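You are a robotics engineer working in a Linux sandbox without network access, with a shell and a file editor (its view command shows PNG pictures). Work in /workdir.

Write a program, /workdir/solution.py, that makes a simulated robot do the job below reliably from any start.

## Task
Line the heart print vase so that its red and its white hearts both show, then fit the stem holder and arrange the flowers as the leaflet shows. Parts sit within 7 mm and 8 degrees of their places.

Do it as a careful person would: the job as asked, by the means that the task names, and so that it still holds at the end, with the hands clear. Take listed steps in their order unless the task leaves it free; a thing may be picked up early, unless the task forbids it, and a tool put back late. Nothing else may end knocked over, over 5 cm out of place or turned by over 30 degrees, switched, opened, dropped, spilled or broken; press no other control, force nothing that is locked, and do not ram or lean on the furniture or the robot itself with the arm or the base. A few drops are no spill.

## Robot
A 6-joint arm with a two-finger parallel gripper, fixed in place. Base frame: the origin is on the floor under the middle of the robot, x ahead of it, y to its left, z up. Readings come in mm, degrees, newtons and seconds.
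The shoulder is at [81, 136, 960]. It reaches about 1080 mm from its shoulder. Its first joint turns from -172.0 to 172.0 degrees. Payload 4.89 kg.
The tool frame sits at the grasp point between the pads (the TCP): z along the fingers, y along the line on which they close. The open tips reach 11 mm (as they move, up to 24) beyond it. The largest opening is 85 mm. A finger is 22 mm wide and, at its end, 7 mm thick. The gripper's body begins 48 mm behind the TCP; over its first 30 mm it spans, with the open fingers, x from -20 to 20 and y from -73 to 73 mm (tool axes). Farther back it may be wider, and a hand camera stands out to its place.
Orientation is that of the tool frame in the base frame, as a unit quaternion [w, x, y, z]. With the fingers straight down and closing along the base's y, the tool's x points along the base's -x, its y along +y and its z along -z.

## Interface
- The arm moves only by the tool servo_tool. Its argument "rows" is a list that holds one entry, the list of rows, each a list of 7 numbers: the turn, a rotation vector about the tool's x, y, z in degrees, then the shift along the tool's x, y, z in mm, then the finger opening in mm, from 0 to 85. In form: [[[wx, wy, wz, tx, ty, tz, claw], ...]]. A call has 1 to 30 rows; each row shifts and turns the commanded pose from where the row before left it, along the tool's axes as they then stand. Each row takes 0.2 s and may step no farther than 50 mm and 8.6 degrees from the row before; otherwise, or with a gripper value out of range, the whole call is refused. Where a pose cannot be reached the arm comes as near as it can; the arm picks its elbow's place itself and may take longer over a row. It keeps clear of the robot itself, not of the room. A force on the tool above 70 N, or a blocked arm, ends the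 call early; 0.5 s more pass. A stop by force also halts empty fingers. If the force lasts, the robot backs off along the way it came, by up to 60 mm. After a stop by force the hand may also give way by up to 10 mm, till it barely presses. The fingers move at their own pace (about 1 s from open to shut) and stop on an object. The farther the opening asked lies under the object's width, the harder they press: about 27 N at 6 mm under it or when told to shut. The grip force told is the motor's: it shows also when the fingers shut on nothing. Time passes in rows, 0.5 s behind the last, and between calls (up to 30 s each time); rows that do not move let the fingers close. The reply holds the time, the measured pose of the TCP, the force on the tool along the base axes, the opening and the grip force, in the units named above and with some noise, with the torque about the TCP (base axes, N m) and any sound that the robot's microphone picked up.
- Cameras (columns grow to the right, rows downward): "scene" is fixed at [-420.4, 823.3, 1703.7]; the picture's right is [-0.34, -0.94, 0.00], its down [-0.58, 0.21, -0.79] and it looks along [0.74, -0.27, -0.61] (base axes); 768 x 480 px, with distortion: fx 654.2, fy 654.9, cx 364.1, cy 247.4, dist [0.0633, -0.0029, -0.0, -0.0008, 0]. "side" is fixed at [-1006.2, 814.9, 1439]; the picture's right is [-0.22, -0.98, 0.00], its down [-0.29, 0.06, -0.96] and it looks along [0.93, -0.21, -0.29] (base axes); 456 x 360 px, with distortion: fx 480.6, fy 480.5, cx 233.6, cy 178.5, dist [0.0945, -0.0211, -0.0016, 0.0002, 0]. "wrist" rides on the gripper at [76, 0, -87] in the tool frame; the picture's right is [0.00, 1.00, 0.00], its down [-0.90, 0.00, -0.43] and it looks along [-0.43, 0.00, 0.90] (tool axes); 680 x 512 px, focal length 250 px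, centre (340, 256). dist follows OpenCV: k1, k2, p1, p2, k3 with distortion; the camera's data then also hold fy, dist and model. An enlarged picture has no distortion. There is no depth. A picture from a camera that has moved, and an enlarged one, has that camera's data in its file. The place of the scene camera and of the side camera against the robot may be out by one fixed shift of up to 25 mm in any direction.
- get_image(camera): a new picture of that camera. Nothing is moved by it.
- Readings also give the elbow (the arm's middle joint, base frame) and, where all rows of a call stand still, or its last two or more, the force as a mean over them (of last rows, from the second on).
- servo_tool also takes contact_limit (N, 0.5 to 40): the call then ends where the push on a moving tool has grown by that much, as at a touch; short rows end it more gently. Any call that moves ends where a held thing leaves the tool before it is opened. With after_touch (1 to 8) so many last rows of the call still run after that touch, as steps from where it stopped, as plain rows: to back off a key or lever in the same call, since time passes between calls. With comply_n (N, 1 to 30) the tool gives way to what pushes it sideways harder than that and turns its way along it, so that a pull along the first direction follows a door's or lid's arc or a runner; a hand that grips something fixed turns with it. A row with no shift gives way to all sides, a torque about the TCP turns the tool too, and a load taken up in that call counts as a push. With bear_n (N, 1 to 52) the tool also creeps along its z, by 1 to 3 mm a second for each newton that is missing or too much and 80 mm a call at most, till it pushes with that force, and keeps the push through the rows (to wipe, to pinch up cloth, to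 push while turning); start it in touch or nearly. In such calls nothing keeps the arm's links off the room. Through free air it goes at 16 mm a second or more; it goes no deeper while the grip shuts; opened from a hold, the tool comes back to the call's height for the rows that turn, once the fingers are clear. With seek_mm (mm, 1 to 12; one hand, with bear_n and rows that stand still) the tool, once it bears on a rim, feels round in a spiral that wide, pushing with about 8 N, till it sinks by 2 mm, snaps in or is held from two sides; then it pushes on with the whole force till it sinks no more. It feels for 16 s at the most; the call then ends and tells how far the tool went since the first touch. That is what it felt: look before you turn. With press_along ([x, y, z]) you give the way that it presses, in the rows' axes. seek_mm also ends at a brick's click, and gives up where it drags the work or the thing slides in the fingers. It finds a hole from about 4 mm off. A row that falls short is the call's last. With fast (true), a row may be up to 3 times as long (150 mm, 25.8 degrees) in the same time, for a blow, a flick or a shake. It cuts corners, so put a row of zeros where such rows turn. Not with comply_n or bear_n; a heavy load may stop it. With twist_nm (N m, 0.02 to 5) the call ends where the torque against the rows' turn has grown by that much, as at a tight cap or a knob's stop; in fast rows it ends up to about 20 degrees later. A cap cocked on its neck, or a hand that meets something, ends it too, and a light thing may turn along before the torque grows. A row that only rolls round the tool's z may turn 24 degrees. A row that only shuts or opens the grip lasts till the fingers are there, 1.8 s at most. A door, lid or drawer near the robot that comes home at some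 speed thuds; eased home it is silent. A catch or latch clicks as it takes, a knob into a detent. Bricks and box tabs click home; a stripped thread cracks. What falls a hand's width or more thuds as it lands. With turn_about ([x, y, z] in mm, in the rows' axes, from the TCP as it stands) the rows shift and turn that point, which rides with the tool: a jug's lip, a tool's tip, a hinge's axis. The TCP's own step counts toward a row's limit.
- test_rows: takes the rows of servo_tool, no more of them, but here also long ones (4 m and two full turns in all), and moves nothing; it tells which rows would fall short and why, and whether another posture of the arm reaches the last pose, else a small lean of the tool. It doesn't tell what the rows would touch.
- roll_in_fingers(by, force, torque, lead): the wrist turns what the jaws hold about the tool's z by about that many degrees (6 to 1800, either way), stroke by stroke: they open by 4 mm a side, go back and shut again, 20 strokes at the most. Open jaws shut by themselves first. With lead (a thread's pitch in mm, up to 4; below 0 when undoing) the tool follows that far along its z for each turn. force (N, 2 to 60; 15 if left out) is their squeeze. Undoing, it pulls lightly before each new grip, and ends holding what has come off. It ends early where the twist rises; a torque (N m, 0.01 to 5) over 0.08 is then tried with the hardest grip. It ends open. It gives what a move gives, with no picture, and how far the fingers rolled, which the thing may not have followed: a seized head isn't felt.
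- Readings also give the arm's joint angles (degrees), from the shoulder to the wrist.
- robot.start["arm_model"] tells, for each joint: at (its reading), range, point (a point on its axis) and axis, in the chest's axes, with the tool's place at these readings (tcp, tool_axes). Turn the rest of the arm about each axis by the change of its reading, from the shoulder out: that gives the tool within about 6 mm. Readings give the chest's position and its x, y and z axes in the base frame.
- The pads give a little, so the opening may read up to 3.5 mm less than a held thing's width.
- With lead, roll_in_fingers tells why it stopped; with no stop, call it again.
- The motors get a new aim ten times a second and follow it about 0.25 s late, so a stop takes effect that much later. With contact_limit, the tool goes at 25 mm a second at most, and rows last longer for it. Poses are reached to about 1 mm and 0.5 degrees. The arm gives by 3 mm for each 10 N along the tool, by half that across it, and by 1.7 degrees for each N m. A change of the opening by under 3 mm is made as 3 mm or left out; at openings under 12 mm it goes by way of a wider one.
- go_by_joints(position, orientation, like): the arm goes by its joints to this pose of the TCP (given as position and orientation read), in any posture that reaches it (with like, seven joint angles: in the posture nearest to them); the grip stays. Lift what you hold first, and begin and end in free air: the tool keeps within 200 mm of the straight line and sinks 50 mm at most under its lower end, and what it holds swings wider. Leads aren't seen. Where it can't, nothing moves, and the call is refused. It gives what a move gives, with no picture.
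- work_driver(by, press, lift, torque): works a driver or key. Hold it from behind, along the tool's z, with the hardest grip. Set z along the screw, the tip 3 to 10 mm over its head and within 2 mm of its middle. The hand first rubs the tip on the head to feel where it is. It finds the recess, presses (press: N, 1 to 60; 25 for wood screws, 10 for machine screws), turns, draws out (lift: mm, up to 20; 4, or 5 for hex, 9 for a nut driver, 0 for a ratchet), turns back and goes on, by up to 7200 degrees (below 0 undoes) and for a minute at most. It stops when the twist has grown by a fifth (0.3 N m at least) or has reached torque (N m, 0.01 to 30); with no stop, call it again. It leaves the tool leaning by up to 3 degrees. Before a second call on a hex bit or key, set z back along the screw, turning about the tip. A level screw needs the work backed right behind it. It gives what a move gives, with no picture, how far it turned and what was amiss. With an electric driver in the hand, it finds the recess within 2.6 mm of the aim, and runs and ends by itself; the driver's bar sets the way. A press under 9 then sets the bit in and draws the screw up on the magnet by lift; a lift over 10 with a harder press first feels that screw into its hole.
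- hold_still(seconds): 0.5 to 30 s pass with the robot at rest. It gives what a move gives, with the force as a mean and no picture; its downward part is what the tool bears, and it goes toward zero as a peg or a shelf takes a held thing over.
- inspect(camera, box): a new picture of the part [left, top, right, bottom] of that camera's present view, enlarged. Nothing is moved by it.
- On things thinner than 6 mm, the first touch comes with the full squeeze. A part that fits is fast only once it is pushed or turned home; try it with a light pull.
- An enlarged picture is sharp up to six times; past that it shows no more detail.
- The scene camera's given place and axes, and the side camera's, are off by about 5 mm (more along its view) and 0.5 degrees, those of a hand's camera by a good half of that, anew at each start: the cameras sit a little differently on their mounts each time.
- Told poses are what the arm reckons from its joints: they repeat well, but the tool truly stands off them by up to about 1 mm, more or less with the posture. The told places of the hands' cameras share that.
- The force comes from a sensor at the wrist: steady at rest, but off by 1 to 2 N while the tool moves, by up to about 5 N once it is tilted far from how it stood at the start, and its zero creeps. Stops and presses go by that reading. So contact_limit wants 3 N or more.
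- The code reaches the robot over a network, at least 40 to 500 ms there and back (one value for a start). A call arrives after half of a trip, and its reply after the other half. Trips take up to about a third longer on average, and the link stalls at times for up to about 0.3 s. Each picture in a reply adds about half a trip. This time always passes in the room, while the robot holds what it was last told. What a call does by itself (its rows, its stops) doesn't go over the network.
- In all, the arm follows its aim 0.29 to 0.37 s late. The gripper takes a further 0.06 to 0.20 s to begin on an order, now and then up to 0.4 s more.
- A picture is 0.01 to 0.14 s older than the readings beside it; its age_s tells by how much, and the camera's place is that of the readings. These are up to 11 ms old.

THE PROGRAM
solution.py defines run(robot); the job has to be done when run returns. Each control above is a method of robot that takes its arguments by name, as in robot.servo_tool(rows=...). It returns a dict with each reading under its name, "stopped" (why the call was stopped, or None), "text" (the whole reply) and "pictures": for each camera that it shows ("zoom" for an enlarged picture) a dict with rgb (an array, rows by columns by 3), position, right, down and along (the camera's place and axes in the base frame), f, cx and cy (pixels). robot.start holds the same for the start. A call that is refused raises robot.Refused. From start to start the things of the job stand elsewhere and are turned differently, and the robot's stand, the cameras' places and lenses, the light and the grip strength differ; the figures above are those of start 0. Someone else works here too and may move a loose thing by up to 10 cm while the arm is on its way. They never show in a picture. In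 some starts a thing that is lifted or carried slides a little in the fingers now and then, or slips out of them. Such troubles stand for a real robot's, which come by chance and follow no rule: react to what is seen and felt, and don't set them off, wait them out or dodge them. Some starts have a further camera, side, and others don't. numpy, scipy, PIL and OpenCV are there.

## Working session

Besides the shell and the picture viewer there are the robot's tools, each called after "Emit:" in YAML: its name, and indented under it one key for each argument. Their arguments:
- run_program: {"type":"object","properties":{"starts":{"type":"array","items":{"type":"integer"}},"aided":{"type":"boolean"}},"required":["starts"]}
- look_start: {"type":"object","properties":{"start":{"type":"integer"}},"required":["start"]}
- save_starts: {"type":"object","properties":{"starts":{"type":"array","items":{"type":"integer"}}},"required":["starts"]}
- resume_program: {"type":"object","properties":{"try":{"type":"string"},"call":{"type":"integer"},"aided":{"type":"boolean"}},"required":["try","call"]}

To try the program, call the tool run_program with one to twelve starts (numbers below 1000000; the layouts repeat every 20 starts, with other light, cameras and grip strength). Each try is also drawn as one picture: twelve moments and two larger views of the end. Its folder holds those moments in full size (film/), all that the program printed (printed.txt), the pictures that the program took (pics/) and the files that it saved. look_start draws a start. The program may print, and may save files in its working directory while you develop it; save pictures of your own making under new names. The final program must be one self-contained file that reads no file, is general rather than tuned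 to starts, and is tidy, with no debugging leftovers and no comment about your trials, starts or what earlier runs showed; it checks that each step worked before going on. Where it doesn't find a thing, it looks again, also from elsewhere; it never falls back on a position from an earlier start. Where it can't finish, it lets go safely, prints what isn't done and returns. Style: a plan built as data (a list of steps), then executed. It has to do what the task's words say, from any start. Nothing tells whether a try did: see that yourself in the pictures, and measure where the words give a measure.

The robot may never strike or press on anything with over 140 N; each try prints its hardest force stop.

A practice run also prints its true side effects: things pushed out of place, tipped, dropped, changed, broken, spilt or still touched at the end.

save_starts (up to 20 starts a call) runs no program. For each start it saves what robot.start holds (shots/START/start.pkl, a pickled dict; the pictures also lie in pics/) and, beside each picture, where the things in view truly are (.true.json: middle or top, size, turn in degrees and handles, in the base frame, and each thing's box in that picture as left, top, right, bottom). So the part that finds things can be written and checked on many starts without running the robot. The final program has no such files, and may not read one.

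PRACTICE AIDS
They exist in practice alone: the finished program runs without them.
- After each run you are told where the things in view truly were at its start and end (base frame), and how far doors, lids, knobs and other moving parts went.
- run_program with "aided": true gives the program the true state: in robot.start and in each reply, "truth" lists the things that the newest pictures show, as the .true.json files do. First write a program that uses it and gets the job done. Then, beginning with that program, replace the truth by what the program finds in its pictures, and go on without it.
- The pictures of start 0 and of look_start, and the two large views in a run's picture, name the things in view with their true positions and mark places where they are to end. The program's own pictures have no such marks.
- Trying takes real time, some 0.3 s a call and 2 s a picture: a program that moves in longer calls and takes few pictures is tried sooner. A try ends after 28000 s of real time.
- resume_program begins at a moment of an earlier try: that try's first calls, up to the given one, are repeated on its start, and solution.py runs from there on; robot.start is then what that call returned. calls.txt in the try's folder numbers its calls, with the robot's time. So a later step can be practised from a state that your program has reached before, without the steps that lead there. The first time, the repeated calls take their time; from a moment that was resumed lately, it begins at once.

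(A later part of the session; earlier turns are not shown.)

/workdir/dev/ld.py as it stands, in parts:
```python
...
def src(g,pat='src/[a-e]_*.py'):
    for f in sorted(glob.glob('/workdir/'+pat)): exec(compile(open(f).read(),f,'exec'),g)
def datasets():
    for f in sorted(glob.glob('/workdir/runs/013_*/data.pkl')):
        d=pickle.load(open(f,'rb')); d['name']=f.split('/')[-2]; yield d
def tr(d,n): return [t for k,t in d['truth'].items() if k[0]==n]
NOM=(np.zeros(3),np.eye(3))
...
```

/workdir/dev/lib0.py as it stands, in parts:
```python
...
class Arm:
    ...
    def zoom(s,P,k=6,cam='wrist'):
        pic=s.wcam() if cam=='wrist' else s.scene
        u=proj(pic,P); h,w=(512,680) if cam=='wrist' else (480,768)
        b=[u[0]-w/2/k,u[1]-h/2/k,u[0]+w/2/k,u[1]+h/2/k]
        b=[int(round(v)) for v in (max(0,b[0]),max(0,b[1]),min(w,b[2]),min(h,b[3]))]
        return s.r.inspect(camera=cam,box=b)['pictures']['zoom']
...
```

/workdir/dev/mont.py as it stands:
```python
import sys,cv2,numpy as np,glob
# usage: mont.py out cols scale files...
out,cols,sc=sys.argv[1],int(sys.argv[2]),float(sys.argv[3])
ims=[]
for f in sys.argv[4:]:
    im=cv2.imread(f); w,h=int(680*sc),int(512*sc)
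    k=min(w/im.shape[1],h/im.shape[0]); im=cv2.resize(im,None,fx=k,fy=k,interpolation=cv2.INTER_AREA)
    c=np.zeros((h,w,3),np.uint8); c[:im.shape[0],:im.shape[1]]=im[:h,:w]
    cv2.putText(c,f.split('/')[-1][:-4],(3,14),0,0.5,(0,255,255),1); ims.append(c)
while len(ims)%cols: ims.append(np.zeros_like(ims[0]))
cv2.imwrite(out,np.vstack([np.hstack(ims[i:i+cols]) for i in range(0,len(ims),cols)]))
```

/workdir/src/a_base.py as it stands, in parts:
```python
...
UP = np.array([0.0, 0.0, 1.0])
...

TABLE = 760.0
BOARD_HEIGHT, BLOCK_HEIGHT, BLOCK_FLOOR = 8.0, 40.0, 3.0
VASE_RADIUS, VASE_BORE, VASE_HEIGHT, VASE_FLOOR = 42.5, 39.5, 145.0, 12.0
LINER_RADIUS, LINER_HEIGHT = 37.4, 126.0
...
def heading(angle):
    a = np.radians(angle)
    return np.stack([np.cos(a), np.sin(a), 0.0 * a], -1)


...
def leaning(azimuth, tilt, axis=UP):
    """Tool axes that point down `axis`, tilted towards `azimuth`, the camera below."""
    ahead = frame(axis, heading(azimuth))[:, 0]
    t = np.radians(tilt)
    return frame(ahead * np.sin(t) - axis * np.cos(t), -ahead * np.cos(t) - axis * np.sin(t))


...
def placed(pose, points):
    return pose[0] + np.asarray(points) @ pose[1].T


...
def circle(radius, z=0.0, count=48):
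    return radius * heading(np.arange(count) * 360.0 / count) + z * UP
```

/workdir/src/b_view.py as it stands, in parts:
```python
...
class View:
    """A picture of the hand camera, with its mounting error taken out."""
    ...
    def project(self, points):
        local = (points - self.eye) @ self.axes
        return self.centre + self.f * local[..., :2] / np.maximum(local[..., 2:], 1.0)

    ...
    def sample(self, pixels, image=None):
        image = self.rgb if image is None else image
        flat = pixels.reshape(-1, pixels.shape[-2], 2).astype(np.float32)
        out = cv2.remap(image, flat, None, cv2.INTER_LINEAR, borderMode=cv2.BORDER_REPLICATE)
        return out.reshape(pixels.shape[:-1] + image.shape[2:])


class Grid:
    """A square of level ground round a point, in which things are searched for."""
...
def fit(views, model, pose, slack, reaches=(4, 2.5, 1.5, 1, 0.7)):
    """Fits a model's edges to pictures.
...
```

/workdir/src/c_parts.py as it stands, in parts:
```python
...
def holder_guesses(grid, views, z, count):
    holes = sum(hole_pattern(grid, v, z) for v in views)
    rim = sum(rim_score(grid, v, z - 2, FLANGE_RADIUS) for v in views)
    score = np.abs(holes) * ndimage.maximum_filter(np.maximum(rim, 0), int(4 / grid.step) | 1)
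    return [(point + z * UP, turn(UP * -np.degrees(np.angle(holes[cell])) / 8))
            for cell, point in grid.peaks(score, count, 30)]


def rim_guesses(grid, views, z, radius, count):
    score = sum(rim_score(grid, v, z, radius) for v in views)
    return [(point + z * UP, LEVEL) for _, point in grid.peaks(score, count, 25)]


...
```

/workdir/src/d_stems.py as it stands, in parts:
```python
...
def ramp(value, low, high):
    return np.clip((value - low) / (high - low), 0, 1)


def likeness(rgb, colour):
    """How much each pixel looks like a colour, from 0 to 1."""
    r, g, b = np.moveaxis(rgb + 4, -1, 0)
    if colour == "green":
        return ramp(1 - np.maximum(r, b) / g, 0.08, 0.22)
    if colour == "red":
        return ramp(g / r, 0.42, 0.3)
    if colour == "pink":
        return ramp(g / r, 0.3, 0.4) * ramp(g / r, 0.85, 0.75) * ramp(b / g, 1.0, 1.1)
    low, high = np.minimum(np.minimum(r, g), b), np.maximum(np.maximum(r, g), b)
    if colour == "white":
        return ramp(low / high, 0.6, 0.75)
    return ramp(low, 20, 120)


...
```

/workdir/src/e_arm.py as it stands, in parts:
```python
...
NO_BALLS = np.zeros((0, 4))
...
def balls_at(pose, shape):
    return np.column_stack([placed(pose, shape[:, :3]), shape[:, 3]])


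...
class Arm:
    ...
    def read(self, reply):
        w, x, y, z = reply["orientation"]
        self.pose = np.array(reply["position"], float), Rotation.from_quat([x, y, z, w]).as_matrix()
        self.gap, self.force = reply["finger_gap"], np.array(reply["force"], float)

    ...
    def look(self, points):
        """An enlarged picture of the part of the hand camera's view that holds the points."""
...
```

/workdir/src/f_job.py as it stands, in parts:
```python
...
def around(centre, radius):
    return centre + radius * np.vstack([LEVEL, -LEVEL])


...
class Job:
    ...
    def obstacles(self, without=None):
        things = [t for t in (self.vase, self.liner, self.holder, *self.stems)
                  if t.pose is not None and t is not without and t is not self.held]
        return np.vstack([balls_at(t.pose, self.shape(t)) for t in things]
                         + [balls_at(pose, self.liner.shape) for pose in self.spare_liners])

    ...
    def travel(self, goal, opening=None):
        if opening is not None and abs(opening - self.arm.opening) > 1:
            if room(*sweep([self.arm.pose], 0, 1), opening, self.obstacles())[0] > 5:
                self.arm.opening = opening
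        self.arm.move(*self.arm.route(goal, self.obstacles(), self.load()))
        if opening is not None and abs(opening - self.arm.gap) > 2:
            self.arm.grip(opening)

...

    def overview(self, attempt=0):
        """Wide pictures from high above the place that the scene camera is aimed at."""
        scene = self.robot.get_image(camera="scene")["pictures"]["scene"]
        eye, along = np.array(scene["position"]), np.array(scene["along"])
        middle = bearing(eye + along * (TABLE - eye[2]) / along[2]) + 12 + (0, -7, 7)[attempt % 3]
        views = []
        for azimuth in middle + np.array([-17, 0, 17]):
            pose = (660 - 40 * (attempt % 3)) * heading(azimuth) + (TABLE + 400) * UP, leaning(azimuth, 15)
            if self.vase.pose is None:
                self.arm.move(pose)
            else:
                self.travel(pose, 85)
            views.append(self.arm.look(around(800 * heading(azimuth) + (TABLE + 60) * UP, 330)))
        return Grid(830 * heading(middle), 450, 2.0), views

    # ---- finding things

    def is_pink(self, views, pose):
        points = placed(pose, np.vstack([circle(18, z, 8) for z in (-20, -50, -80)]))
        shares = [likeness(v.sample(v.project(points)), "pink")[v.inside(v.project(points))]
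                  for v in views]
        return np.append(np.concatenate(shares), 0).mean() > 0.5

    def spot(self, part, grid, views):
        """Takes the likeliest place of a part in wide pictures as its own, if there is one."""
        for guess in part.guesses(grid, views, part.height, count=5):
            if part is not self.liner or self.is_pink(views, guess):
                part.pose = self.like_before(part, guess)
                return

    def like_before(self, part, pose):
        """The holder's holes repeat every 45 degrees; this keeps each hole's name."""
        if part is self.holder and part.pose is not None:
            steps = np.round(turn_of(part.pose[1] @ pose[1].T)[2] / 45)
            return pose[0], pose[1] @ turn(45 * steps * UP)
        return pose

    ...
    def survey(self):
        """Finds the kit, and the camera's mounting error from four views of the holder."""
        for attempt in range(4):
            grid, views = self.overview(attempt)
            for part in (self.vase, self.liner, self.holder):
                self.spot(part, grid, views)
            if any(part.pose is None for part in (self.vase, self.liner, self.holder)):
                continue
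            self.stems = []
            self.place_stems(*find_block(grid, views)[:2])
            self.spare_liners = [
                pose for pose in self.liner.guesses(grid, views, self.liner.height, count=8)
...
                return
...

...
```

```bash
                if np.linalg.norm(pose[0] - self.liner.pose[0]) > 60
                and fit(views, liner_edges, pose, (4, 4, 4, 0.1, 0.1, 0.1))[1] > 0.55]
            close = [self.view(self.holder.pose[0], 70, side, tilt, distance) for side, tilt, distance
                     in ((-50, 15, 290), (0, 5, 260), (45, 20, 300), (-15, 38, 270))]
            mount, pose, error = calibrate(close, self.holder.pose)
            if error < 0.3:
                self.arm.mount, self.holder.pose = mount, pose
                self.name_holes()
                return
        raise Trouble("the kit was not found")

    def name_holes(self):
        """Lets the holder's y axis point along the board, away from the robot."""
        position, axes = self.holder.pose
        away = bearing(self.liner.pose[0] - position)
        steps = np.round(wrap(away - bearing(axes[:, 1])) / 45)
        self.holder.pose = position, axes @ turn(45 * steps * UP)

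    # ---- liner and holder

    def pick(self, part, below, opening, squeeze, width):
        """Takes a part from above, with the finger tips so far below its origin."""
        for _ in range(4):
            self.find(part)
            self.holder_and_vase_seen = True
            out = bearing(part.pose[0])
            obstacles = self.obstacles(without=part)

            def grasp(azimuth):
                axes = leaning(azimuth, 25)
                return part.pose[0] - below * UP - finger_reach(width) * axes[:, 2], axes

            def worth(azimuth):
                way = sweep([grasp(azimuth)], 50 * UP)
                return (min(room(*way, opening, obstacles).min(), self.arm.spare_reach(*way).min(), 25)
                        - 0.05 * abs(azimuth - out + 10))

            azimuth = max(out + np.arange(-60, 61, 10), key=worth)
            self.travel(shifted(grasp(azimuth), 45 * UP), opening)
            if not self.refit(part, [self.arm.look(placed(part.pose, part.shape[:, :3] * 1.3))]):
                continue
            self.arm.settle(shifted(grasp(azimuth), 45 * UP))
            before = part.pose[0]
            if (self.arm.feel(-45 * UP, 4, 5)
                    or not self.refit(part, [self.arm.look(placed(part.pose, part.shape[:, :3] * 1.3))])
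                    or np.linalg.norm(part.pose[0] - before) > 3.5):
                self.arm.shift(45 * UP)
                continue
            self.arm.settle(grasp(azimuth))
            self.arm.grip(squeeze)
            if abs(self.arm.gap - width) < 2.5:
                self.held, self.in_hand = part, compose(invert(self.arm.pose), part.pose)
                self.arm.shift(50 * UP, step=10)
                return
            self.arm.grip(opening)
            self.arm.shift(45 * UP)
        raise Trouble(f"the {part.name} could not be taken")

    def see_held_part(self):
        """Measures how the liner or the holder sits in the fingers."""
        part = self.held
        pose = compose(self.arm.pose, self.in_hand)
        view = self.arm.look(placed(pose, part.shape[:, :3] * 1.35))
        fits = [fit([view], part.edges, pose, slack, reaches) for slack, reaches in (
            ((1, 1, 1, 1, 1, 1), (1.5, 1, 0.7)), ((4, 4, 4, 5, 5, 5), (8, 6, 4, 2.5, 1.5, 1, 0.7)))]
        pose, quality = max(fits, key=lambda found: found[1])
        if quality < 0.35:
            raise Trouble(f"the {part.name} is not seen in the fingers")
        self.in_hand = compose(invert(self.arm.pose), pose)

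    def tool_for(self, pose):
        return compose(pose, invert(self.in_hand))

    def upright(self, position, azimuth):
        """The held part's pose when it stands upright there, with the hand facing that way."""
        axes = leaning(azimuth, 25) @ self.in_hand[1]
        return position, frame(UP, axes[:, 0])

    def let_go(self, opening, away):
        self.held.pose = compose(self.arm.pose, self.in_hand)
        self.held = None
        self.arm.grip(opening)
        self.arm.shift(away, step=15)

    def line_vase(self):
        self.find(self.vase)
        self.pick(self.liner, 14, 85, 71, 72)
        rim = self.vase.pose[0]
        azimuth = bearing(rim)
        self.travel(self.tool_for(self.upright(rim + (LINER_HEIGHT + 25) * UP, azimuth)))
        self.see_held_part()
        foot = placed(self.in_hand, -LINER_HEIGHT * UP)
        for offset in np.vstack([np.zeros(3), circle(1.5, 0, 6), circle(3, 0, 8)]):
            self.arm.settle(self.tool_for(self.upright(rim + offset + (LINER_HEIGHT + 6) * UP, azimuth)), foot)
            if not self.arm.feel(-20 * UP, 3, 2.5):
                break
            self.arm.shift(10 * UP)
        else:
            raise Trouble("the liner does not enter the vase")
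        tips = placed(self.arm.pose, finger_reach(self.arm.gap) * UP)
        self.arm.feel((rim[2] + 7 - tips[2]) * UP, 4, 5)
        self.let_go(85, 50 * UP)
        self.liner.height = TABLE + VASE_FLOOR + LINER_HEIGHT
        self.liner.pose = np.append(rim[:2], self.liner.height), LEVEL

    def fit_holder(self):
        self.find(self.vase)
        rim = self.vase.pose[0]
        view = self.arm.look(around(self.liner.pose[0] - 40 * UP, 90))
        liner, quality = fit([view.tinted("pink")], liner_outline, self.liner.pose, (2, 2, 0.5, 0.3, 0.3, 0.01))
        if quality < 0.4:
            raise Trouble("the liner is not seen in the vase")
        self.pick(self.holder, 12 - KNOB_HEIGHT, 45, 14, 2 * KNOB_RADIUS)
        seat = rim + FLANGE_THICK * UP, self.best_turn(rim + FLANGE_THICK * UP)
        self.travel(self.tool_for(shifted(seat, 55 * UP)))
        self.see_held_part()
        plug = placed(self.in_hand, -HOLDER_DEPTH * UP)
        towards_liner = (liner[0] - rim) * [1, 1, 0]
        for offset in towards_liner + np.vstack([np.zeros(3), circle(1.3, 0, 6), circle(2.6, 0, 8)]):
            self.arm.settle(self.tool_for(shifted(seat, offset + 34 * UP)), plug)
            if not self.arm.feel(-20 * UP, 3, 2.5):
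                break
            self.arm.shift(10 * UP)
        else:
            raise Trouble("the holder does not enter the liner")
        for offset in np.vstack([np.zeros(3), circle(1.2, 0, 6)]):
            self.arm.settle(self.tool_for(shifted(seat, offset + 11 * UP)), plug)
            self.arm.feel(-15 * UP, 5, 2.5)
            if placed(self.arm.pose, self.in_hand[0])[2] < seat[0][2] + 1.8:
                break
        else:
            raise Trouble("the holder does not go home")
        self.let_go(45, 45 * UP)
        self.holder.height = seat[0][2]
        self.find(self.holder)

    def best_turn(self, position):
        """The holder's axes on the vase: the heart as square to the robot as the hand's room allows."""
        best, most = None, -np.inf
        for yaw in bearing(position) - 90 + np.array([0, 10, 20, -10, 30]):
            holder = position, turn(yaw * UP)
            obstacles, least = balls_at(holder, self.holder.shape), 12.0
            for kind, angle in ARRANGEMENT:
                hole = Hole.of(holder, angle)
                least = min(least, self.ways_in(kind, hole, holder, obstacles)[0][0])
                obstacles = np.vstack([obstacles, balls_at(hole.stem_pose(holder[1][:, 0]), stem_balls(kind))])
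            if least > most + 1:
                best, most = holder[1], least
        return best

    # ---- stems

    def rank_grasps(self, kind, stem, azimuths, leans, lift, obstacles, sight):
        """Ways to hold a stem and draw it out along itself, as (leeway, azimuth, lean), best first."""
        choices = list(itertools.product(azimuths, leans))
        poses = [grasp_pose(stem, kind, azimuth, lean) for azimuth, lean in choices]
        way = sweep(poses, lift * stem[1][:, 2])
        leeway = np.minimum(room(*way, 2 * kind.head + 10, obstacles), self.arm.spare_reach(*way))
        leeway = leeway.reshape(len(choices), -1).min(1)
        if sight:
            tip = placed(stem, sight * UP)
            eyes = np.array([self.arm.eye_pose(shifted(pose, sight * stem[1][:, 2]))[0] for pose in poses])
            rays, others = unit(eyes - tip), obstacles[obstacles[:, 2] > tip[2] + 8]
            off = np.linalg.norm(np.cross(others[:, None, :3] - tip, rays), axis=-1) - others[:, 3:]
            leeway = np.minimum(leeway, off.min(0, initial=100) + 6)
        out = bearing(stem[0])
        return sorted(((gap, *choice) for gap, choice in zip(leeway, choices)), reverse=True,
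                      key=lambda c: min(c[0], 20) - 0.1 * abs(c[2] - 33) - 0.02 * abs(c[1] - out))

    def ways_in(self, kind, hole, holder, obstacles, leans=range(25, 56, 6)):
        across = holder[1][:, 0]
        azimuths = ([bearing(across) + 90] if kind is HEART
                    else bearing(hole.mouth) + np.arange(-100, 101, 10))
        return self.rank_grasps(kind, hole.stem_pose(across), azimuths, leans, hole.depth + 18, obstacles,
                                0 if kind is HEART else hole.depth + 8)

    def ways_out(self, stem, lean):
        out = bearing(stem.pose[0])
        azimuths = ([out + wrap(bearing(stem.pose[1][:, 1]) - out, 180)] if stem.kind is HEART
                    else out + np.arange(-60, 61, 10))
        return self.rank_grasps(stem.kind, stem.pose, azimuths, [lean], 50, self.obstacles(without=stem), 45)

    def see_standing(self, stem):
        """Measures a stem in the block, and tells whether it is there."""
        kind, sunk = stem.kind, BLOCK_HEIGHT - BLOCK_FLOOR
        top = placed(stem.pose, kind.length * UP)
        if kind is HEART:
            view = self.arm.look(around(top - 20 * UP, 45))
            (top, axes), quality = fit([view], heart_edges, (top, stem.pose[1]), (4, 4, 0.5, 0.5, 0.5, 3),
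                                       (6, 4, 2.5, 1.5, 1))
            stem.pose = stem.pose[0], frame(top - stem.pose[0], axes[:, 0])
            return quality > 0.45
        foot = placed(stem.pose, sunk * UP)
        view = self.arm.look(np.vstack([around(foot, 25), around(top - 20 * UP, 20)]))
        end, head, seen = trace(view, stem.pose, kind, sunk, 7)
        found = ray_to_plane(view, end, foot, UP)
        ahead = unit((found - view.eye) * [1, 1, 0])
        found += 2.3 * ahead
        colour = likeness(view.sample(view.project(placed(stem.pose, head_points(kind)))), kind.colour)
        if seen < 0.7 or colour.mean() < 0.4 or np.linalg.norm(found - foot) > 8:
            return False
        axes = frame(head + ahead * ((found - foot) @ ahead) - found, stem.pose[1][:, 0])
        stem.pose = found - sunk * axes[:, 2], axes
        return True

    def take_stem(self, kind, angle):
        """Draws the nearest stem of a kind from the block, held as its hole calls for."""
        hole = Hole.of(self.holder.pose, angle)
        opening = 2 * kind.head + 14
        for attempt in range(4):
            if attempt:
                self.find_stems()
            stem = min((s for s in self.stems if s.kind is kind and s.source is not None),
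                       key=lambda s: np.linalg.norm(s.pose[0]))
            outs = {}
            for way in self.ways_in(kind, hole, self.holder.pose, self.obstacles()):
                if way[2] not in outs:
                    outs[way[2]] = way, self.ways_out(stem, way[2])[0]
            _, (_, azimuth, lean) = max(outs.values(), key=lambda ways: min(ways[0][0], ways[1][0], 14))
            self.travel(shifted(grasp_pose(stem.pose, kind, azimuth, lean), 45 * UP), opening)
            if not self.see_standing(stem):
                continue
            _, azimuth, lean = self.ways_out(stem, lean)[0] if kind is HEART else (_, azimuth, lean)
            self.arm.settle(shifted(grasp_pose(stem.pose, kind, azimuth, lean), 45 * UP))
            if self.arm.feel(-45 * UP, 4, 5) or not (kind is HEART or self.see_standing(stem)):
                self.arm.shift(45 * UP)
                continue
            self.arm.settle(grasp_pose(stem.pose, kind, azimuth, lean))
            self.arm.grip(kind.squeeze)
            if self.arm.gap > kind.squeeze + 2:
                self.held, self.in_hand = stem, compose(invert(self.arm.pose), stem.pose)
                stem.source = None
                self.arm.shift(52 * stem.pose[1][:, 2], step=8)
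                return lean
            self.arm.grip(opening)
            self.arm.shift(45 * UP)
        raise Trouble(f"no {kind.name} could be taken")

    def see_held_stem(self, also=np.zeros((0, 3))):
        """Measures where the held stem's tip is, and gives the picture."""
        kind = self.held.kind
        pose = compose(self.arm.pose, self.in_hand)
        for swing in (12, 35):
            view = self.arm.look(np.vstack([around(pose[0], 1.7 * swing), placed(pose, [kind.bare * UP]), also]))
            end, head, seen = trace(view, pose, kind, 0, swing)
            if seen > 0.8:
                sight = unit(end - view.eye)
                end += 1.3 * frame(sight, pose[1][:, 2])[:, 0]
                tip = ray_to_sphere(view, end, head, kind.length - kind.hold)
                self.in_hand = compose(invert(self.arm.pose), (tip, frame(head - tip, pose[1][:, 0])))
                return view
        raise Trouble(f"the {kind.name} is not seen in the fingers")

    def over_hole(self, angle, azimuth, lean, height):
        """The tool's pose that has the held stem in line with its hole."""
        hole = Hole.of(self.holder.pose, angle)
        across = self.holder.pose[1][:, 0]
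        if self.held.kind is HEART:
            held = leaning(azimuth, lean) @ self.in_hand[1][:, 0]
            across = across * np.sign(across @ held)
        else:
            across = leaning(azimuth, lean, hole.axis) @ self.in_hand[1][:, 0]
        return self.tool_for(hole.stem_pose(across, height))

    def plant(self, kind, angle):
        if self.block is not None and kind is HEART:
            self.find_stems()
        lean = self.take_stem(kind, angle)
        hole = Hole.of(self.holder.pose, angle)
        _, azimuth, _ = self.ways_in(kind, hole, self.holder.pose, self.obstacles(), [lean])[0]
        for attempt in range(6):
            if kind is HEART:
                out = heading(bearing(hole.mouth))
                self.travel(shifted(self.over_hole(angle, azimuth, lean, 15), 70 * np.cross(UP, out) - 90 * out))
                self.see_held_stem()
            self.travel(self.over_hole(angle, azimuth, lean, 14))
            flange = placed(self.holder.pose, circle(FLANGE_RADIUS + 4, 0, 8))
            view = self.arm.look(flange) if kind is HEART else self.see_held_stem(flange)
            if not self.refit(self.holder, [view]):
                raise Trouble("the holder is not seen")
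            hole = Hole.of(self.holder.pose, angle)
            self.arm.settle(self.over_hole(angle, azimuth, lean, 5), self.in_hand[0])
            if not self.arm.feel(-14 * hole.axis, 3, 2):
                self.arm.feel(-(hole.depth - 3) * hole.axis, 3, 3)
            depth = (hole.mouth - placed(self.arm.pose, self.in_hand[0])) @ hole.axis
            if depth > hole.depth - 10:
                break
            self.arm.shift((depth + 14) * hole.axis, step=10)
        else:
            raise Trouble(f"the {kind.name} does not go into its hole")
        stem = self.held
        self.let_go(2 * kind.head + 10, 45 * hole.axis)
        stem.pose = hole.stem_pose(self.holder.pose[1][:, 0])

    def stand_clear(self):
        self.view(self.holder.pose[0] + 80 * UP, 140, 0, 35, 380)


# ---------------------------------------------------------------- the plan

# The leaflet's view from above: angles run anticlockwise from the heart's long axis.
ARRANGEMENT = [(HEART, None), (WHITE_BUD, 45), (WHITE_BUD, 225), (PINK_BUD, 135), (PINK_BUD, 315),
               (ROSE, 90), (ROSE, 0), (ROSE, 180), (ROSE, 270)]

PLAN = [("find the kit", Job.survey, ()),
        ("line the vase with the pink liner", Job.line_vase, ()),
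        ("fit the stem holder", Job.fit_holder, ()),
        *((f"put a {kind.name} in " + ("the middle hole" if angle is None else f"the hole at {angle} degrees"),
           Job.plant, (kind, angle)) for kind, angle in ARRANGEMENT),
        ("take the hand clear", Job.stand_clear, ())]


def run(robot):
    job = Job(robot)
    for number, (name, action, arguments) in enumerate(PLAN):
        try:
            action(job, *arguments)
        except (Trouble, robot.Refused) as trouble:
            print(f"Could not {name}: {trouble}.")
            print("Not done:", "; ".join(step[0] for step in PLAN[number:]))
            return
    print("All done.")
E
python3 - <<'E'
s=open('/workdir/src/a_base.py').read()
s=s.replace("import itertools\nfrom dataclasses import dataclass\n","import copy\nimport itertools\nfrom dataclasses import dataclass\nfrom functools import partial\n")
open('/workdir/src/a_base.py','w').write(s)
s=open('/workdir/src/b_view.py').read()
s=s.replace('''    def project(self, points):''','''    def tinted(self, colour):
        """The same view, showing only how much each pixel looks like a colour."""
        other = copy.copy(self)
        other.rgb = np.dstack([50 + 50 * likeness(self.rgb, colour)] * 3)
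        return other

    def project(self, points):''')
open('/workdir/src/b_view.py','w').write(s)
s=open('/workdir/src/c_parts.py').read()
s=s.replace('''def liner_edges(view, pose):
    """The liner's origin is the middle of its upper rim."""
    cloud = np.vstack([circle(LINER_RADIUS, 0, 90), circle(LINER_RADIUS, -LINER_HEIGHT, 90)])
    return join_edges([outline(view, pose, cloud, 160), ring_edge(LINER_RADIUS, 0 * UP, 60)])
''','''def liner_outline(view, pose):
    """The liner's origin is the middle of its upper rim."""
    cloud = np.vstack([circle(LINER_RADIUS, 0, 90), circle(LINER_RADIUS, -LINER_HEIGHT, 90)])
    return outline(view, pose, cloud, 160)


def liner_edges(view, pose):
    return join_edges([liner_outline(view, pose), ring_edge(LINER_RADIUS, 0 * UP, 60)])
''')
open('/workdir/src/c_parts.py','w').write(s)
s=open('/workdir/src/f_job.py').read()
s=s.replace("            self.holder_and_vase_seen = True\n","")
open('/workdir/src/f_job.py','w').write(s)
E
cat > dev/dbg.py <<'E'


# ================= development wrapper (not part of the final program)
import pickle as _pk, sys as _sys, time as _time, traceback as _tb
np.set_printoptions(precision=1, suppress=True, linewidth=200)
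_LOG=open('log.txt','w'); _N=[0]; _TRUTH=[None]; _VIEWS=[]
def _log(*a): print(*a,file=_LOG,flush=True)
def _caller():
    f=_sys._getframe(2); out=[]
    while f:
        n=f.f_code.co_name
        if not n.startswith('_') and n not in('run','<module>','send','move','shift','<listcomp>','w') and 'self' in f.f_locals: out.append(n)
        f=f.f_back
    return '<'.join(out[:3])
class _Robot:
    def __init__(s,r): s.r=r; s.start=r.start; s.Refused=r.Refused
    def __getattr__(s,n):
        def w(**k):
            _N[0]+=1; l=getattr(s.r,n)(**k)
            if 'truth' in l and l['truth']: _TRUTH[0]=l['truth']
            if 'position' in l:
                _log(f"{_N[0]:3d} {l['clock']:6.1f} {_caller():34s}",len(k['rows'][0]) if 'rows' in k else n,np.array(l['position']),'F',np.array(l['force']),'g',l['finger_gap'],l['finger_force'],(l['stopped'] or '')[:70],l.get('sound','') or '',*[x for x in l if x.startswith('out of')])
            else: _log(f"{_N[0]:3d}        {_caller():34s}",n,k.get('box',''))
            return l
        return w
def _true(name,near=None):
    ts=[t for t in (_TRUTH[0] or []) if name in t['name'] and 'centre' in t]
    if near is not None: ts=sorted(ts,key=lambda t:np.linalg.norm(np.array(t['centre'])-near))[:1]
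    return [(t['centre'],t['yaw'],t['tilt'],t['foot_top_z']) for t in ts]
def _wrap(owner,name,show):
    old=owner[name] if isinstance(owner,dict) else getattr(owner,name)
    def w(*a,**k):
        t=_time.process_time(); r=old(*a,**k); t=_time.process_time()-t
        _log('       >',name,show(r,*a),f'({t:.1f}s)' if t>.5 else ''); return r
    if isinstance(owner,dict): owner[name]=w
    else: setattr(owner,name,w)
_G=globals()
_wrap(_G,'fit',lambda r,v,m,p,*a:f'{m.__name__} {r[0][0]} d{r[0][0]-p[0]} turn{turn_of(r[0][1]@p[1].T)} q={r[1]:.2f}')
_wrap(_G,'trace',lambda r,v,s,k,e,sw:f'{k.name} end{s[1].T@(r[0]-s[0])} head{s[1].T@(r[1]-s[0])} seen={r[2]:.2f}')
_wrap(_G,'calibrate',lambda r,*a:f'mount {r[0][0]} {turn_of(r[0][1])} holder {r[1][0]} err {r[2]:.2f}')
_wrap(_G,'find_block',lambda r,*a:f"{r[0][0]} yaw {bearing(r[0][1][:,0]):.0f} {' '.join(f'{k.name[0]}{r[2][h]:.2f}' for h,k in r[1].items())}")
_wrap(Arm,'route',lambda r,*a:' '.join(str(p[0].round()) for p in r))
_wrap(Job,'best_turn',lambda r,*a:f'yaw {bearing(r[:,0]):.0f}')
def _held(r,j,*a):
    p=compose(j.arm.pose,j.in_hand); k=getattr(j.held,'kind',None)
    mid=placed(p,k.length/2*UP) if k else p[0]
    return f'in hand {j.in_hand[0]} axis {j.in_hand[1][:,2]*57.3} | at {p[0]} mid {mid} true {_true(k.name if k else j.held.name.split()[-1],mid)}'
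_wrap(Job,'see_held_stem',_held); _wrap(Job,'see_held_part',_held)
_wrap(Job,'take_stem',lambda r,j,k,a:f'{k.name} {a} lean {r}')
_run=run
def run(robot):
    try: _run(_Robot(robot))
    except Exception: print(_tb.format_exc()[-1500:])
E
cat > build.sh <<'E'
#!/bin/bash
# build.sh [dev]: joins the sources into solution.py
cd /workdir
python3 - "$@" <<'P'
import glob,sys
s='\n\n\n'.join(open(f).read().strip('\n') for f in sorted(glob.glob('src/*.py')))+'\n'
for extra in sys.argv[1:]: s+=open(f'dev/{extra}.py').read()
compile(s,'solution.py','exec'); open('solution.py','w').write(s); print(len(s.splitlines()),'lines')
P
E
chmod +x build.sh; ./build.sh dbg; python3 -m pyflakes solution.py 2>&1 | head
```

```text
1321 lines
python3.13: No module named pyflakes
```

Emit:
run_program:
  starts: [8]
  aided: true

```text
start 8: the program ran to its end; ended at 47 s after 29 calls; force stops 0; side effects: none; picture: runs/014_start8/film.png
truly, at the start (base frame, mm): heart print vase middle [554.0, 676.0, 833.0], turned 59.0 degrees; pink card liner middle [421.0, 787.0, 831.0], turned -48.0 degrees; stem holder middle [343.0, 716.0, 796.0], turned -48.0 degrees; heart pick middle [705.0, 533.0, 864.0], turned -52.0 degrees; red rose middle [657.0, 592.0, 847.0], turned -52.0 degrees; white rosebud middle [560.0, 515.0, 831.0], turned -52.0 degrees; red rose middle [750.0, 475.0, 847.0], turned -52.0 degrees; pink rosebud middle [606.0, 456.0, 830.0], turned -52.0 degrees; red rose middle [609.0, 555.0, 848.0], turned -52.0 degrees; white rosebud middle [653.0, 398.0, 830.0], turned -52.0 degrees; red rose middle [700.0, 436.0, 848.0], turned -52.0 degrees; pink rosebud middle [654.0, 495.0, 831.0], turned -52.0 degrees; red card liner middle [258.0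, 806.0, 831.0], turned -48.0 degrees
truly, at the end (base frame, mm): heart print vase middle [554.0, 676.0, 833.0], turned 59.0 degrees; pink card liner middle [421.0, 787.0, 831.0], turned -48.0 degrees; stem holder middle [343.0, 716.0, 796.0], turned -48.0 degrees; heart pick middle [705.0, 533.0, 864.0], turned -52.0 degrees; red rose middle [657.0, 592.0, 847.0], turned -52.0 degrees; white rosebud middle [560.0, 515.0, 831.0], turned -52.0 degrees; red rose middle [750.0, 475.0, 847.0], turned -52.0 degrees; pink rosebud middle [606.0, 456.0, 830.0], turned -52.0 degrees; red rose middle [609.0, 555.0, 848.0], turned -52.0 degrees; white rosebud middle [653.0, 398.0, 830.0], turned -52.0 degrees; red rose middle [700.0, 436.0, 848.0], turned -52.0 degrees; pink rosebud middle [654.0, 495.0, 831.0], turned -52.0 degrees; red card liner middle [258.0, 806.0, 831.0], turned -48.0 degrees
Could not find the kit: the kit was not found.
Not done: find the kit; line the vase with the pink liner; fit the stem holder; put a heart pick in the middle hole; put a white rosebud in the hole at 45 degrees; put a white rosebud in the hole at 225 degrees; put a pink rosebud in the hole at 135 degrees; put a pink rosebud in the hole at 315 degrees; put a red rose in the hole at 90 degrees; put a red rose in the hole at 0 degrees; put a red rose in the hole at 180 degrees; put a red rose in the hole at 270 degrees; take the hand clear
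```

```bash
cd /workdir && wc -l src/*; head -20 runs/014_start8/log.txt; python3 dev/mont.py v/a.png 3 0.6 $(ls runs/014_start8/pics/*zoom.png | head -3)
```

```text
  106 src/a_base.py
  171 src/b_view.py
   76 src/c_parts.py
  163 src/d_stems.py
  223 src/e_arm.py
  525 src/f_job.py
 1264 total
  1                                           get_image 
  2        overview<survey                    get_image 
  3    3.8 overview<survey                    8 [ 441.3  491.3 1160. ] F [0.5 0.4 0.1] g 85.2 0.0  
  4        look<overview<survey               inspect [93, 32, 600, 414]
  5    7.3 overview<survey                    5 [ 279.   599.9 1160.6] F [ 0.4  0.1 -0.1] g 85.2 0.1  
  6        look<overview<survey               inspect [101, 0, 646, 411]
  7   10.0 overview<survey                    5 [  89.7  654.1 1159.7] F [ 0.7 -0.1  0.2] g 85.2 0.0  
  8        look<overview<survey               inspect [76, 0, 628, 415]
  9        overview<survey                    get_image 
       > route [ 467.  408. 1160.] 
 10   16.3 travel<overview<survey             12 [ 466.4  408.2 1157. ] F [0.4 0.3 0.1] g 85.2 0.0  
 11        look<overview<survey               inspect [92, 73, 570, 433]
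       > route [ 328.  526. 1160.] 
 12   19.9 travel<overview<survey             5 [ 328.3  525.6 1160.2] F [ 0.8  0.4 -0.3] g 85.2 0.0  
 13        look<overview<survey               inspect [104, 40, 620, 428]
       > route [ 159.  599. 1160.] 
 14   22.6 travel<overview<survey             5 [ 158.1  599.7 1159.7] F [0.9 0.6 0.4] g 85.2 0.0  
 15        look<overview<survey               inspect [73, 0, 644, 430]
 16        overview<survey                    get_image 
       > route [ 332.  476. 1160.] 
```

View /workdir/v/a.png

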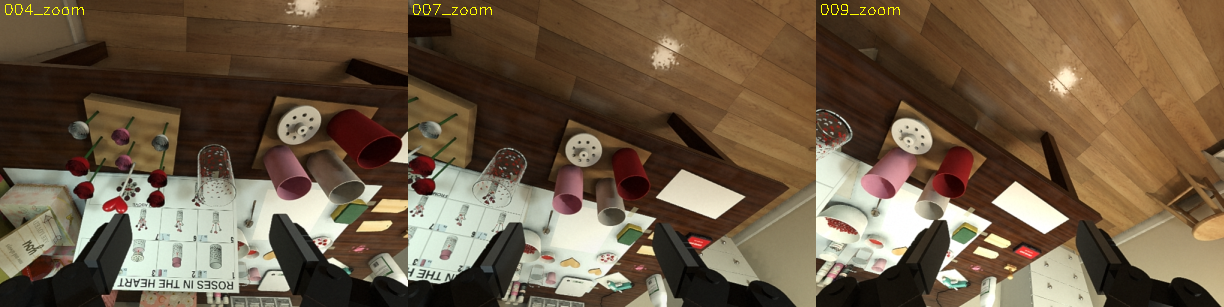

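```bash
cd /workdir && cat >> dev/ld.py <<'E'
import json
def load(f):
    d=json.load(open(f[:-4]+'.json')); d['rgb']=np.ascontiguousarray(cv2.imread(f)[:,:,::-1]); return d
def pics(run): return sorted(glob.glob(f'/workdir/runs/{run}*/pics/*zoom.png'))
E
cat > dev/t11.py <<'E'
from ld import *; src(globals())
V=[View(load(f),NOM,None) for f in pics('014')[:3]]
g=Grid(830*heading(65),450,2.)
print(holder_guesses(g,V,804,2)[0][0],[p[0] for p in rim_guesses(g,V,905,41,2)])
for p in rim_guesses(g,V,894,37.4,5):
    P=placed(p,np.vstack([circle(18, z, 8) for z in (-20, -50, -80)]))
    print(p[0],[np.median(v.sample(v.project(P)),0) for v in V],[likeness(v.sample(v.project(P)),'pink').mean().round(2) for v in V])
for d in datasets():
    L=np.array(tr(d,'pink card liner')[0]['centre']); L[2]=894; P=L+np.vstack([circle(18, z, 8) for z in (-20, -50, -80)])
    V=[View(d[k]['pic'],NOM,None) for k in('s1','s2','l0')]
    print([np.median(v.sample(v.project(P)),0).round() for v in V],[likeness(v.sample(v.project(P)),'pink').mean().round(2) for v in V])
E
cd dev; python3 t11.py
```

```text
[340.77 716.24 804.  ] [array([256.77, 790.24, 905.  ]), array([412.77, 774.24, 905.  ])]
[256.77 806.24 894.  ] [array([63.95,  9.01,  6.27], dtype=float32), array([61.22,  8.32,  6.7 ], dtype=float32), array([87.4 , 17.64, 15.42], dtype=float32)] [np.float32(0.0), np.float32(0.0), np.float32(0.0)]
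[420.77 788.24 894.  ] [array([94.17, 55.06, 50.58], dtype=float32), array([106.07,  64.64,  65.97], dtype=float32), array([187.68, 127.04, 133.12], dtype=float32)] [np.float32(0.41), np.float32(0.61), np.float32(0.55)]
[336.77 878.24 894.  ] [array([92.64, 73.24, 56.98], dtype=float32), array([95.71, 75.76, 62.67], dtype=float32), array([137.53, 116.16, 100.87], dtype=float32)] [np.float32(0.0), np.float32(0.0), np.float32(0.0)]
[348.77 652.24 894.  ] [array([122.42, 103.56,  83.44], dtype=float32), array([46.59, 32.26, 16.68], dtype=float32), array([49.83, 29.09, 15.22], dtype=float32)] [np.float32(0.0), np.float32(0.0), np.float32(0.0)]
[282.77 682.24 894.  ] [array([47.53, 27.75, 17.28], dtype=float32), array([103.69,  75.11,  43.67], dtype=float32), array([181.92, 167.55, 140.74], dtype=float32)] [np.float32(0.0), np.float32(0.0), np.float32(0.0)]
[array([104.,  58.,  56.], dtype=float32), array([101.,  57.,  56.], dtype=float32), array([99., 59., 64.], dtype=float32)] [np.float32(0.49), np.float32(0.7), np.float32(0.84)]
[array([98., 59., 59.], dtype=float32), array([106.,  64.,  67.], dtype=float32), array([101.,  62.,  70.], dtype=float32)] [np.float32(0.53), np.float32(0.83), np.float32(0.93)]
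[array([106.,  63.,  61.], dtype=float32), array([103.,  62.,  68.], dtype=float32), array([108.,  68.,  78.], dtype=float32)] [np.float32(0.52), np.float32(0.83), np.float32(0.89)]
[array([96., 58., 58.], dtype=float32), array([81., 47., 50.], dtype=float32), array([83., 51., 57.], dtype=float32)] [np.float32(0.63), np.float32(0.81), np.float32(0.95)]
[array([109.,  62.,  58.], dtype=float32), array([103.,  58.,  58.], dtype=float32), array([94., 55., 59.], dtype=float32)] [np.float32(0.23), np.float32(0.55), np.float32(0.74)]
[array([76., 47., 49.], dtype=float32), array([93., 59., 64.], dtype=float32), array([85., 56., 65.], dtype=float32)] [np.float32(0.77), np.float32(0.92), np.float32(1.0)]
[array([86., 47., 45.], dtype=float32), array([145.,  87.,  90.], dtype=float32), array([86., 48., 49.], dtype=float32)] [np.float32(0.38), np.float32(0.42), np.float32(0.48)]
[array([108.,  60.,  57.], dtype=float32), array([98., 53., 52.], dtype=float32), array([95., 55., 57.], dtype=float32)] [np.float32(0.25), np.float32(0.61), np.float32(0.71)]
```

```bash
cd /workdir && python3 - <<'E'
s=open('src/d_stems.py').read()
s=s.replace("return ramp(g / r, 0.3, 0.4) * ramp(g / r, 0.85, 0.75) * ramp(b / g, 1.0, 1.1)","return ramp(g / r, 0.3, 0.4) * ramp(r * b / g ** 2, 1.15, 1.35)")
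open('src/d_stems.py','w').write(s)
s=open('src/f_job.py').read()
a=s.index('    def overview'); b=s.index('    # ---- finding things')
s=s[:a]+'''    def overview(self, attempt=0):
        """Wide pictures from high above the table; each attempt looks from other places."""
        views, middle = [], TABLE_BEARING + (0, -12, 12)[attempt % 3]
        for azimuth in middle + np.array([-18, 0, 18]):
            pose = (660 - 40 * (attempt % 3)) * heading(azimuth) + (TABLE + 400) * UP, leaning(azimuth, 15)
            self.travel(pose, 85)
            views.append(self.arm.look(around(800 * heading(azimuth) + (TABLE + 60) * UP, 290)))
        return Grid(830 * heading(middle), 450, 2.0), views

'''+s[b:]
s=s.replace('''                         + [balls_at(pose, self.liner.shape) for pose in self.spare_liners])''','''                         + [balls_at(pose, self.liner.shape) for pose in self.spare_liners] + [NO_BALLS])''')
s=s.replace('''        for guess in part.guesses(grid, views, part.height, count=5):
            if part is not self.liner or self.is_pink(views, guess):
                part.pose = self.like_before(part, guess)
                return
''','''        liners = []
        if part is self.vase:
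            liners = [pose for pose in self.liners(grid, views)]
        for guess in part.guesses(grid, views, part.height, count=8):
            if (all(np.linalg.norm(guess[0] - pose[0]) > 60 for pose in liners)
                    and (part is not self.liner or self.is_pink(views, guess))):
                part.pose = self.like_before(part, guess)
                return

    def liners(self, grid, views):
        """The liners that stand on the board."""
        return [pose for pose in self.liner.guesses(grid, views, TABLE + BOARD_HEIGHT + LINER_HEIGHT, count=8)
                if fit(views, liner_edges, pose, (4, 4, 4, 0.1, 0.1, 0.1))[1] > 0.55]
''')
s=s.replace('''            self.spare_liners = [
                pose for pose in self.liner.guesses(grid, views, self.liner.height, count=8)
                if np.linalg.norm(pose[0] - self.liner.pose[0]) > 60
                and fit(views, liner_edges, pose, (4, 4, 4, 0.1, 0.1, 0.1))[1] > 0.55]
''','''            self.spare_liners = [pose for pose in self.liners(grid, views) if not self.is_pink(views, pose)]
''')
open('src/f_job.py','w').write(s)
s=open('src/a_base.py').read()
s=s.replace("TABLE = 760.0\n","TABLE, TABLE_BEARING = 760.0, 50.0\n")
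open('src/a_base.py','w').write(s)
E
./build.sh dbg
```

```text
1321 lines
```

Emit:
run_program:
  starts: [8]
  aided: true

```text
start 8: the program ran to its end; ended at 246 s after 142 calls; force stops 0; side effects: stem is still touched; picture: runs/015_start8/film.png
truly, at the start (base frame, mm): heart print vase middle [554.0, 676.0, 833.0], turned 59.0 degrees; pink card liner middle [421.0, 787.0, 831.0], turned -48.0 degrees; stem holder middle [343.0, 716.0, 796.0], turned -48.0 degrees; heart pick middle [705.0, 533.0, 864.0], turned -52.0 degrees; red rose middle [657.0, 592.0, 847.0], turned -52.0 degrees; white rosebud middle [560.0, 515.0, 831.0], turned -52.0 degrees; red rose middle [750.0, 475.0, 847.0], turned -52.0 degrees; pink rosebud middle [606.0, 456.0, 830.0], turned -52.0 degrees; red rose middle [609.0, 555.0, 848.0], turned -52.0 degrees; white rosebud middle [653.0, 398.0, 830.0], turned -52.0 degrees; red rose middle [700.0, 436.0, 848.0], turned -52.0 degrees; pink rosebud middle [654.0, 495.0, 831.0], turned -52.0 degrees; red card liner middle [258.0, 806.0, 831.0], turned -48.0 degrees
truly, at the end (base frame, mm): heart print vase middle [554.0, 676.0, 833.0], turned 59.0 degrees; pink card liner middle [554.0, 675.0, 835.0], turned -49.0 degrees; stem holder middle [554.0, 675.0, 903.0], turned -39.0 degrees; heart pick middle [556.0, 676.0, 1047.0], turned -42.0 degrees; red rose middle [657.0, 592.0, 847.0], turned -52.0 degrees; white rosebud middle [560.0, 515.0, 831.0], turned -52.0 degrees; red rose middle [750.0, 475.0, 847.0], turned -52.0 degrees; pink rosebud middle [606.0, 457.0, 830.0], turned -52.0 degrees; red rose middle [609.0, 555.0, 848.0], turned -52.0 degrees; white rosebud middle [652.0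, 398.0, 830.0], turned -52.0 degrees; red rose middle [700.0, 436.0, 848.0], turned -52.0 degrees; pink rosebud middle [654.0, 495.0, 831.0], turned -52.0 degrees; leaflet middle [771.0, 700.0, 893.0], turned -45.0 degrees; stem block middle [655.0, 495.0, 780.0], turned -52.0 degrees; white card liner middle [338.0, 879.0, 831.0], turned -48.0 degrees; red card liner middle [258.0, 806.0, 831.0], turned -48.0 degrees
truly, parts that move: butterfly box flap turns from 0 (shut) to 95 (open) degrees: -0 at the start, -0 to -0 on the way, -0 at the end
Could not put a heart pick in the middle hole: the heart pick does not go into its hole.
Not done: put a heart pick in the middle hole; put a white rosebud in the hole at 45 degrees; put a white rosebud in the hole at 225 degrees; put a pink rosebud in the hole at 135 degrees; put a pink rosebud in the hole at 315 degrees; put a red rose in the hole at 90 degrees; put a red rose in the hole at 0 degrees; put a red rose in the hole at 180 degrees; put a red rose in the hole at 270 degrees; take the hand clear
```

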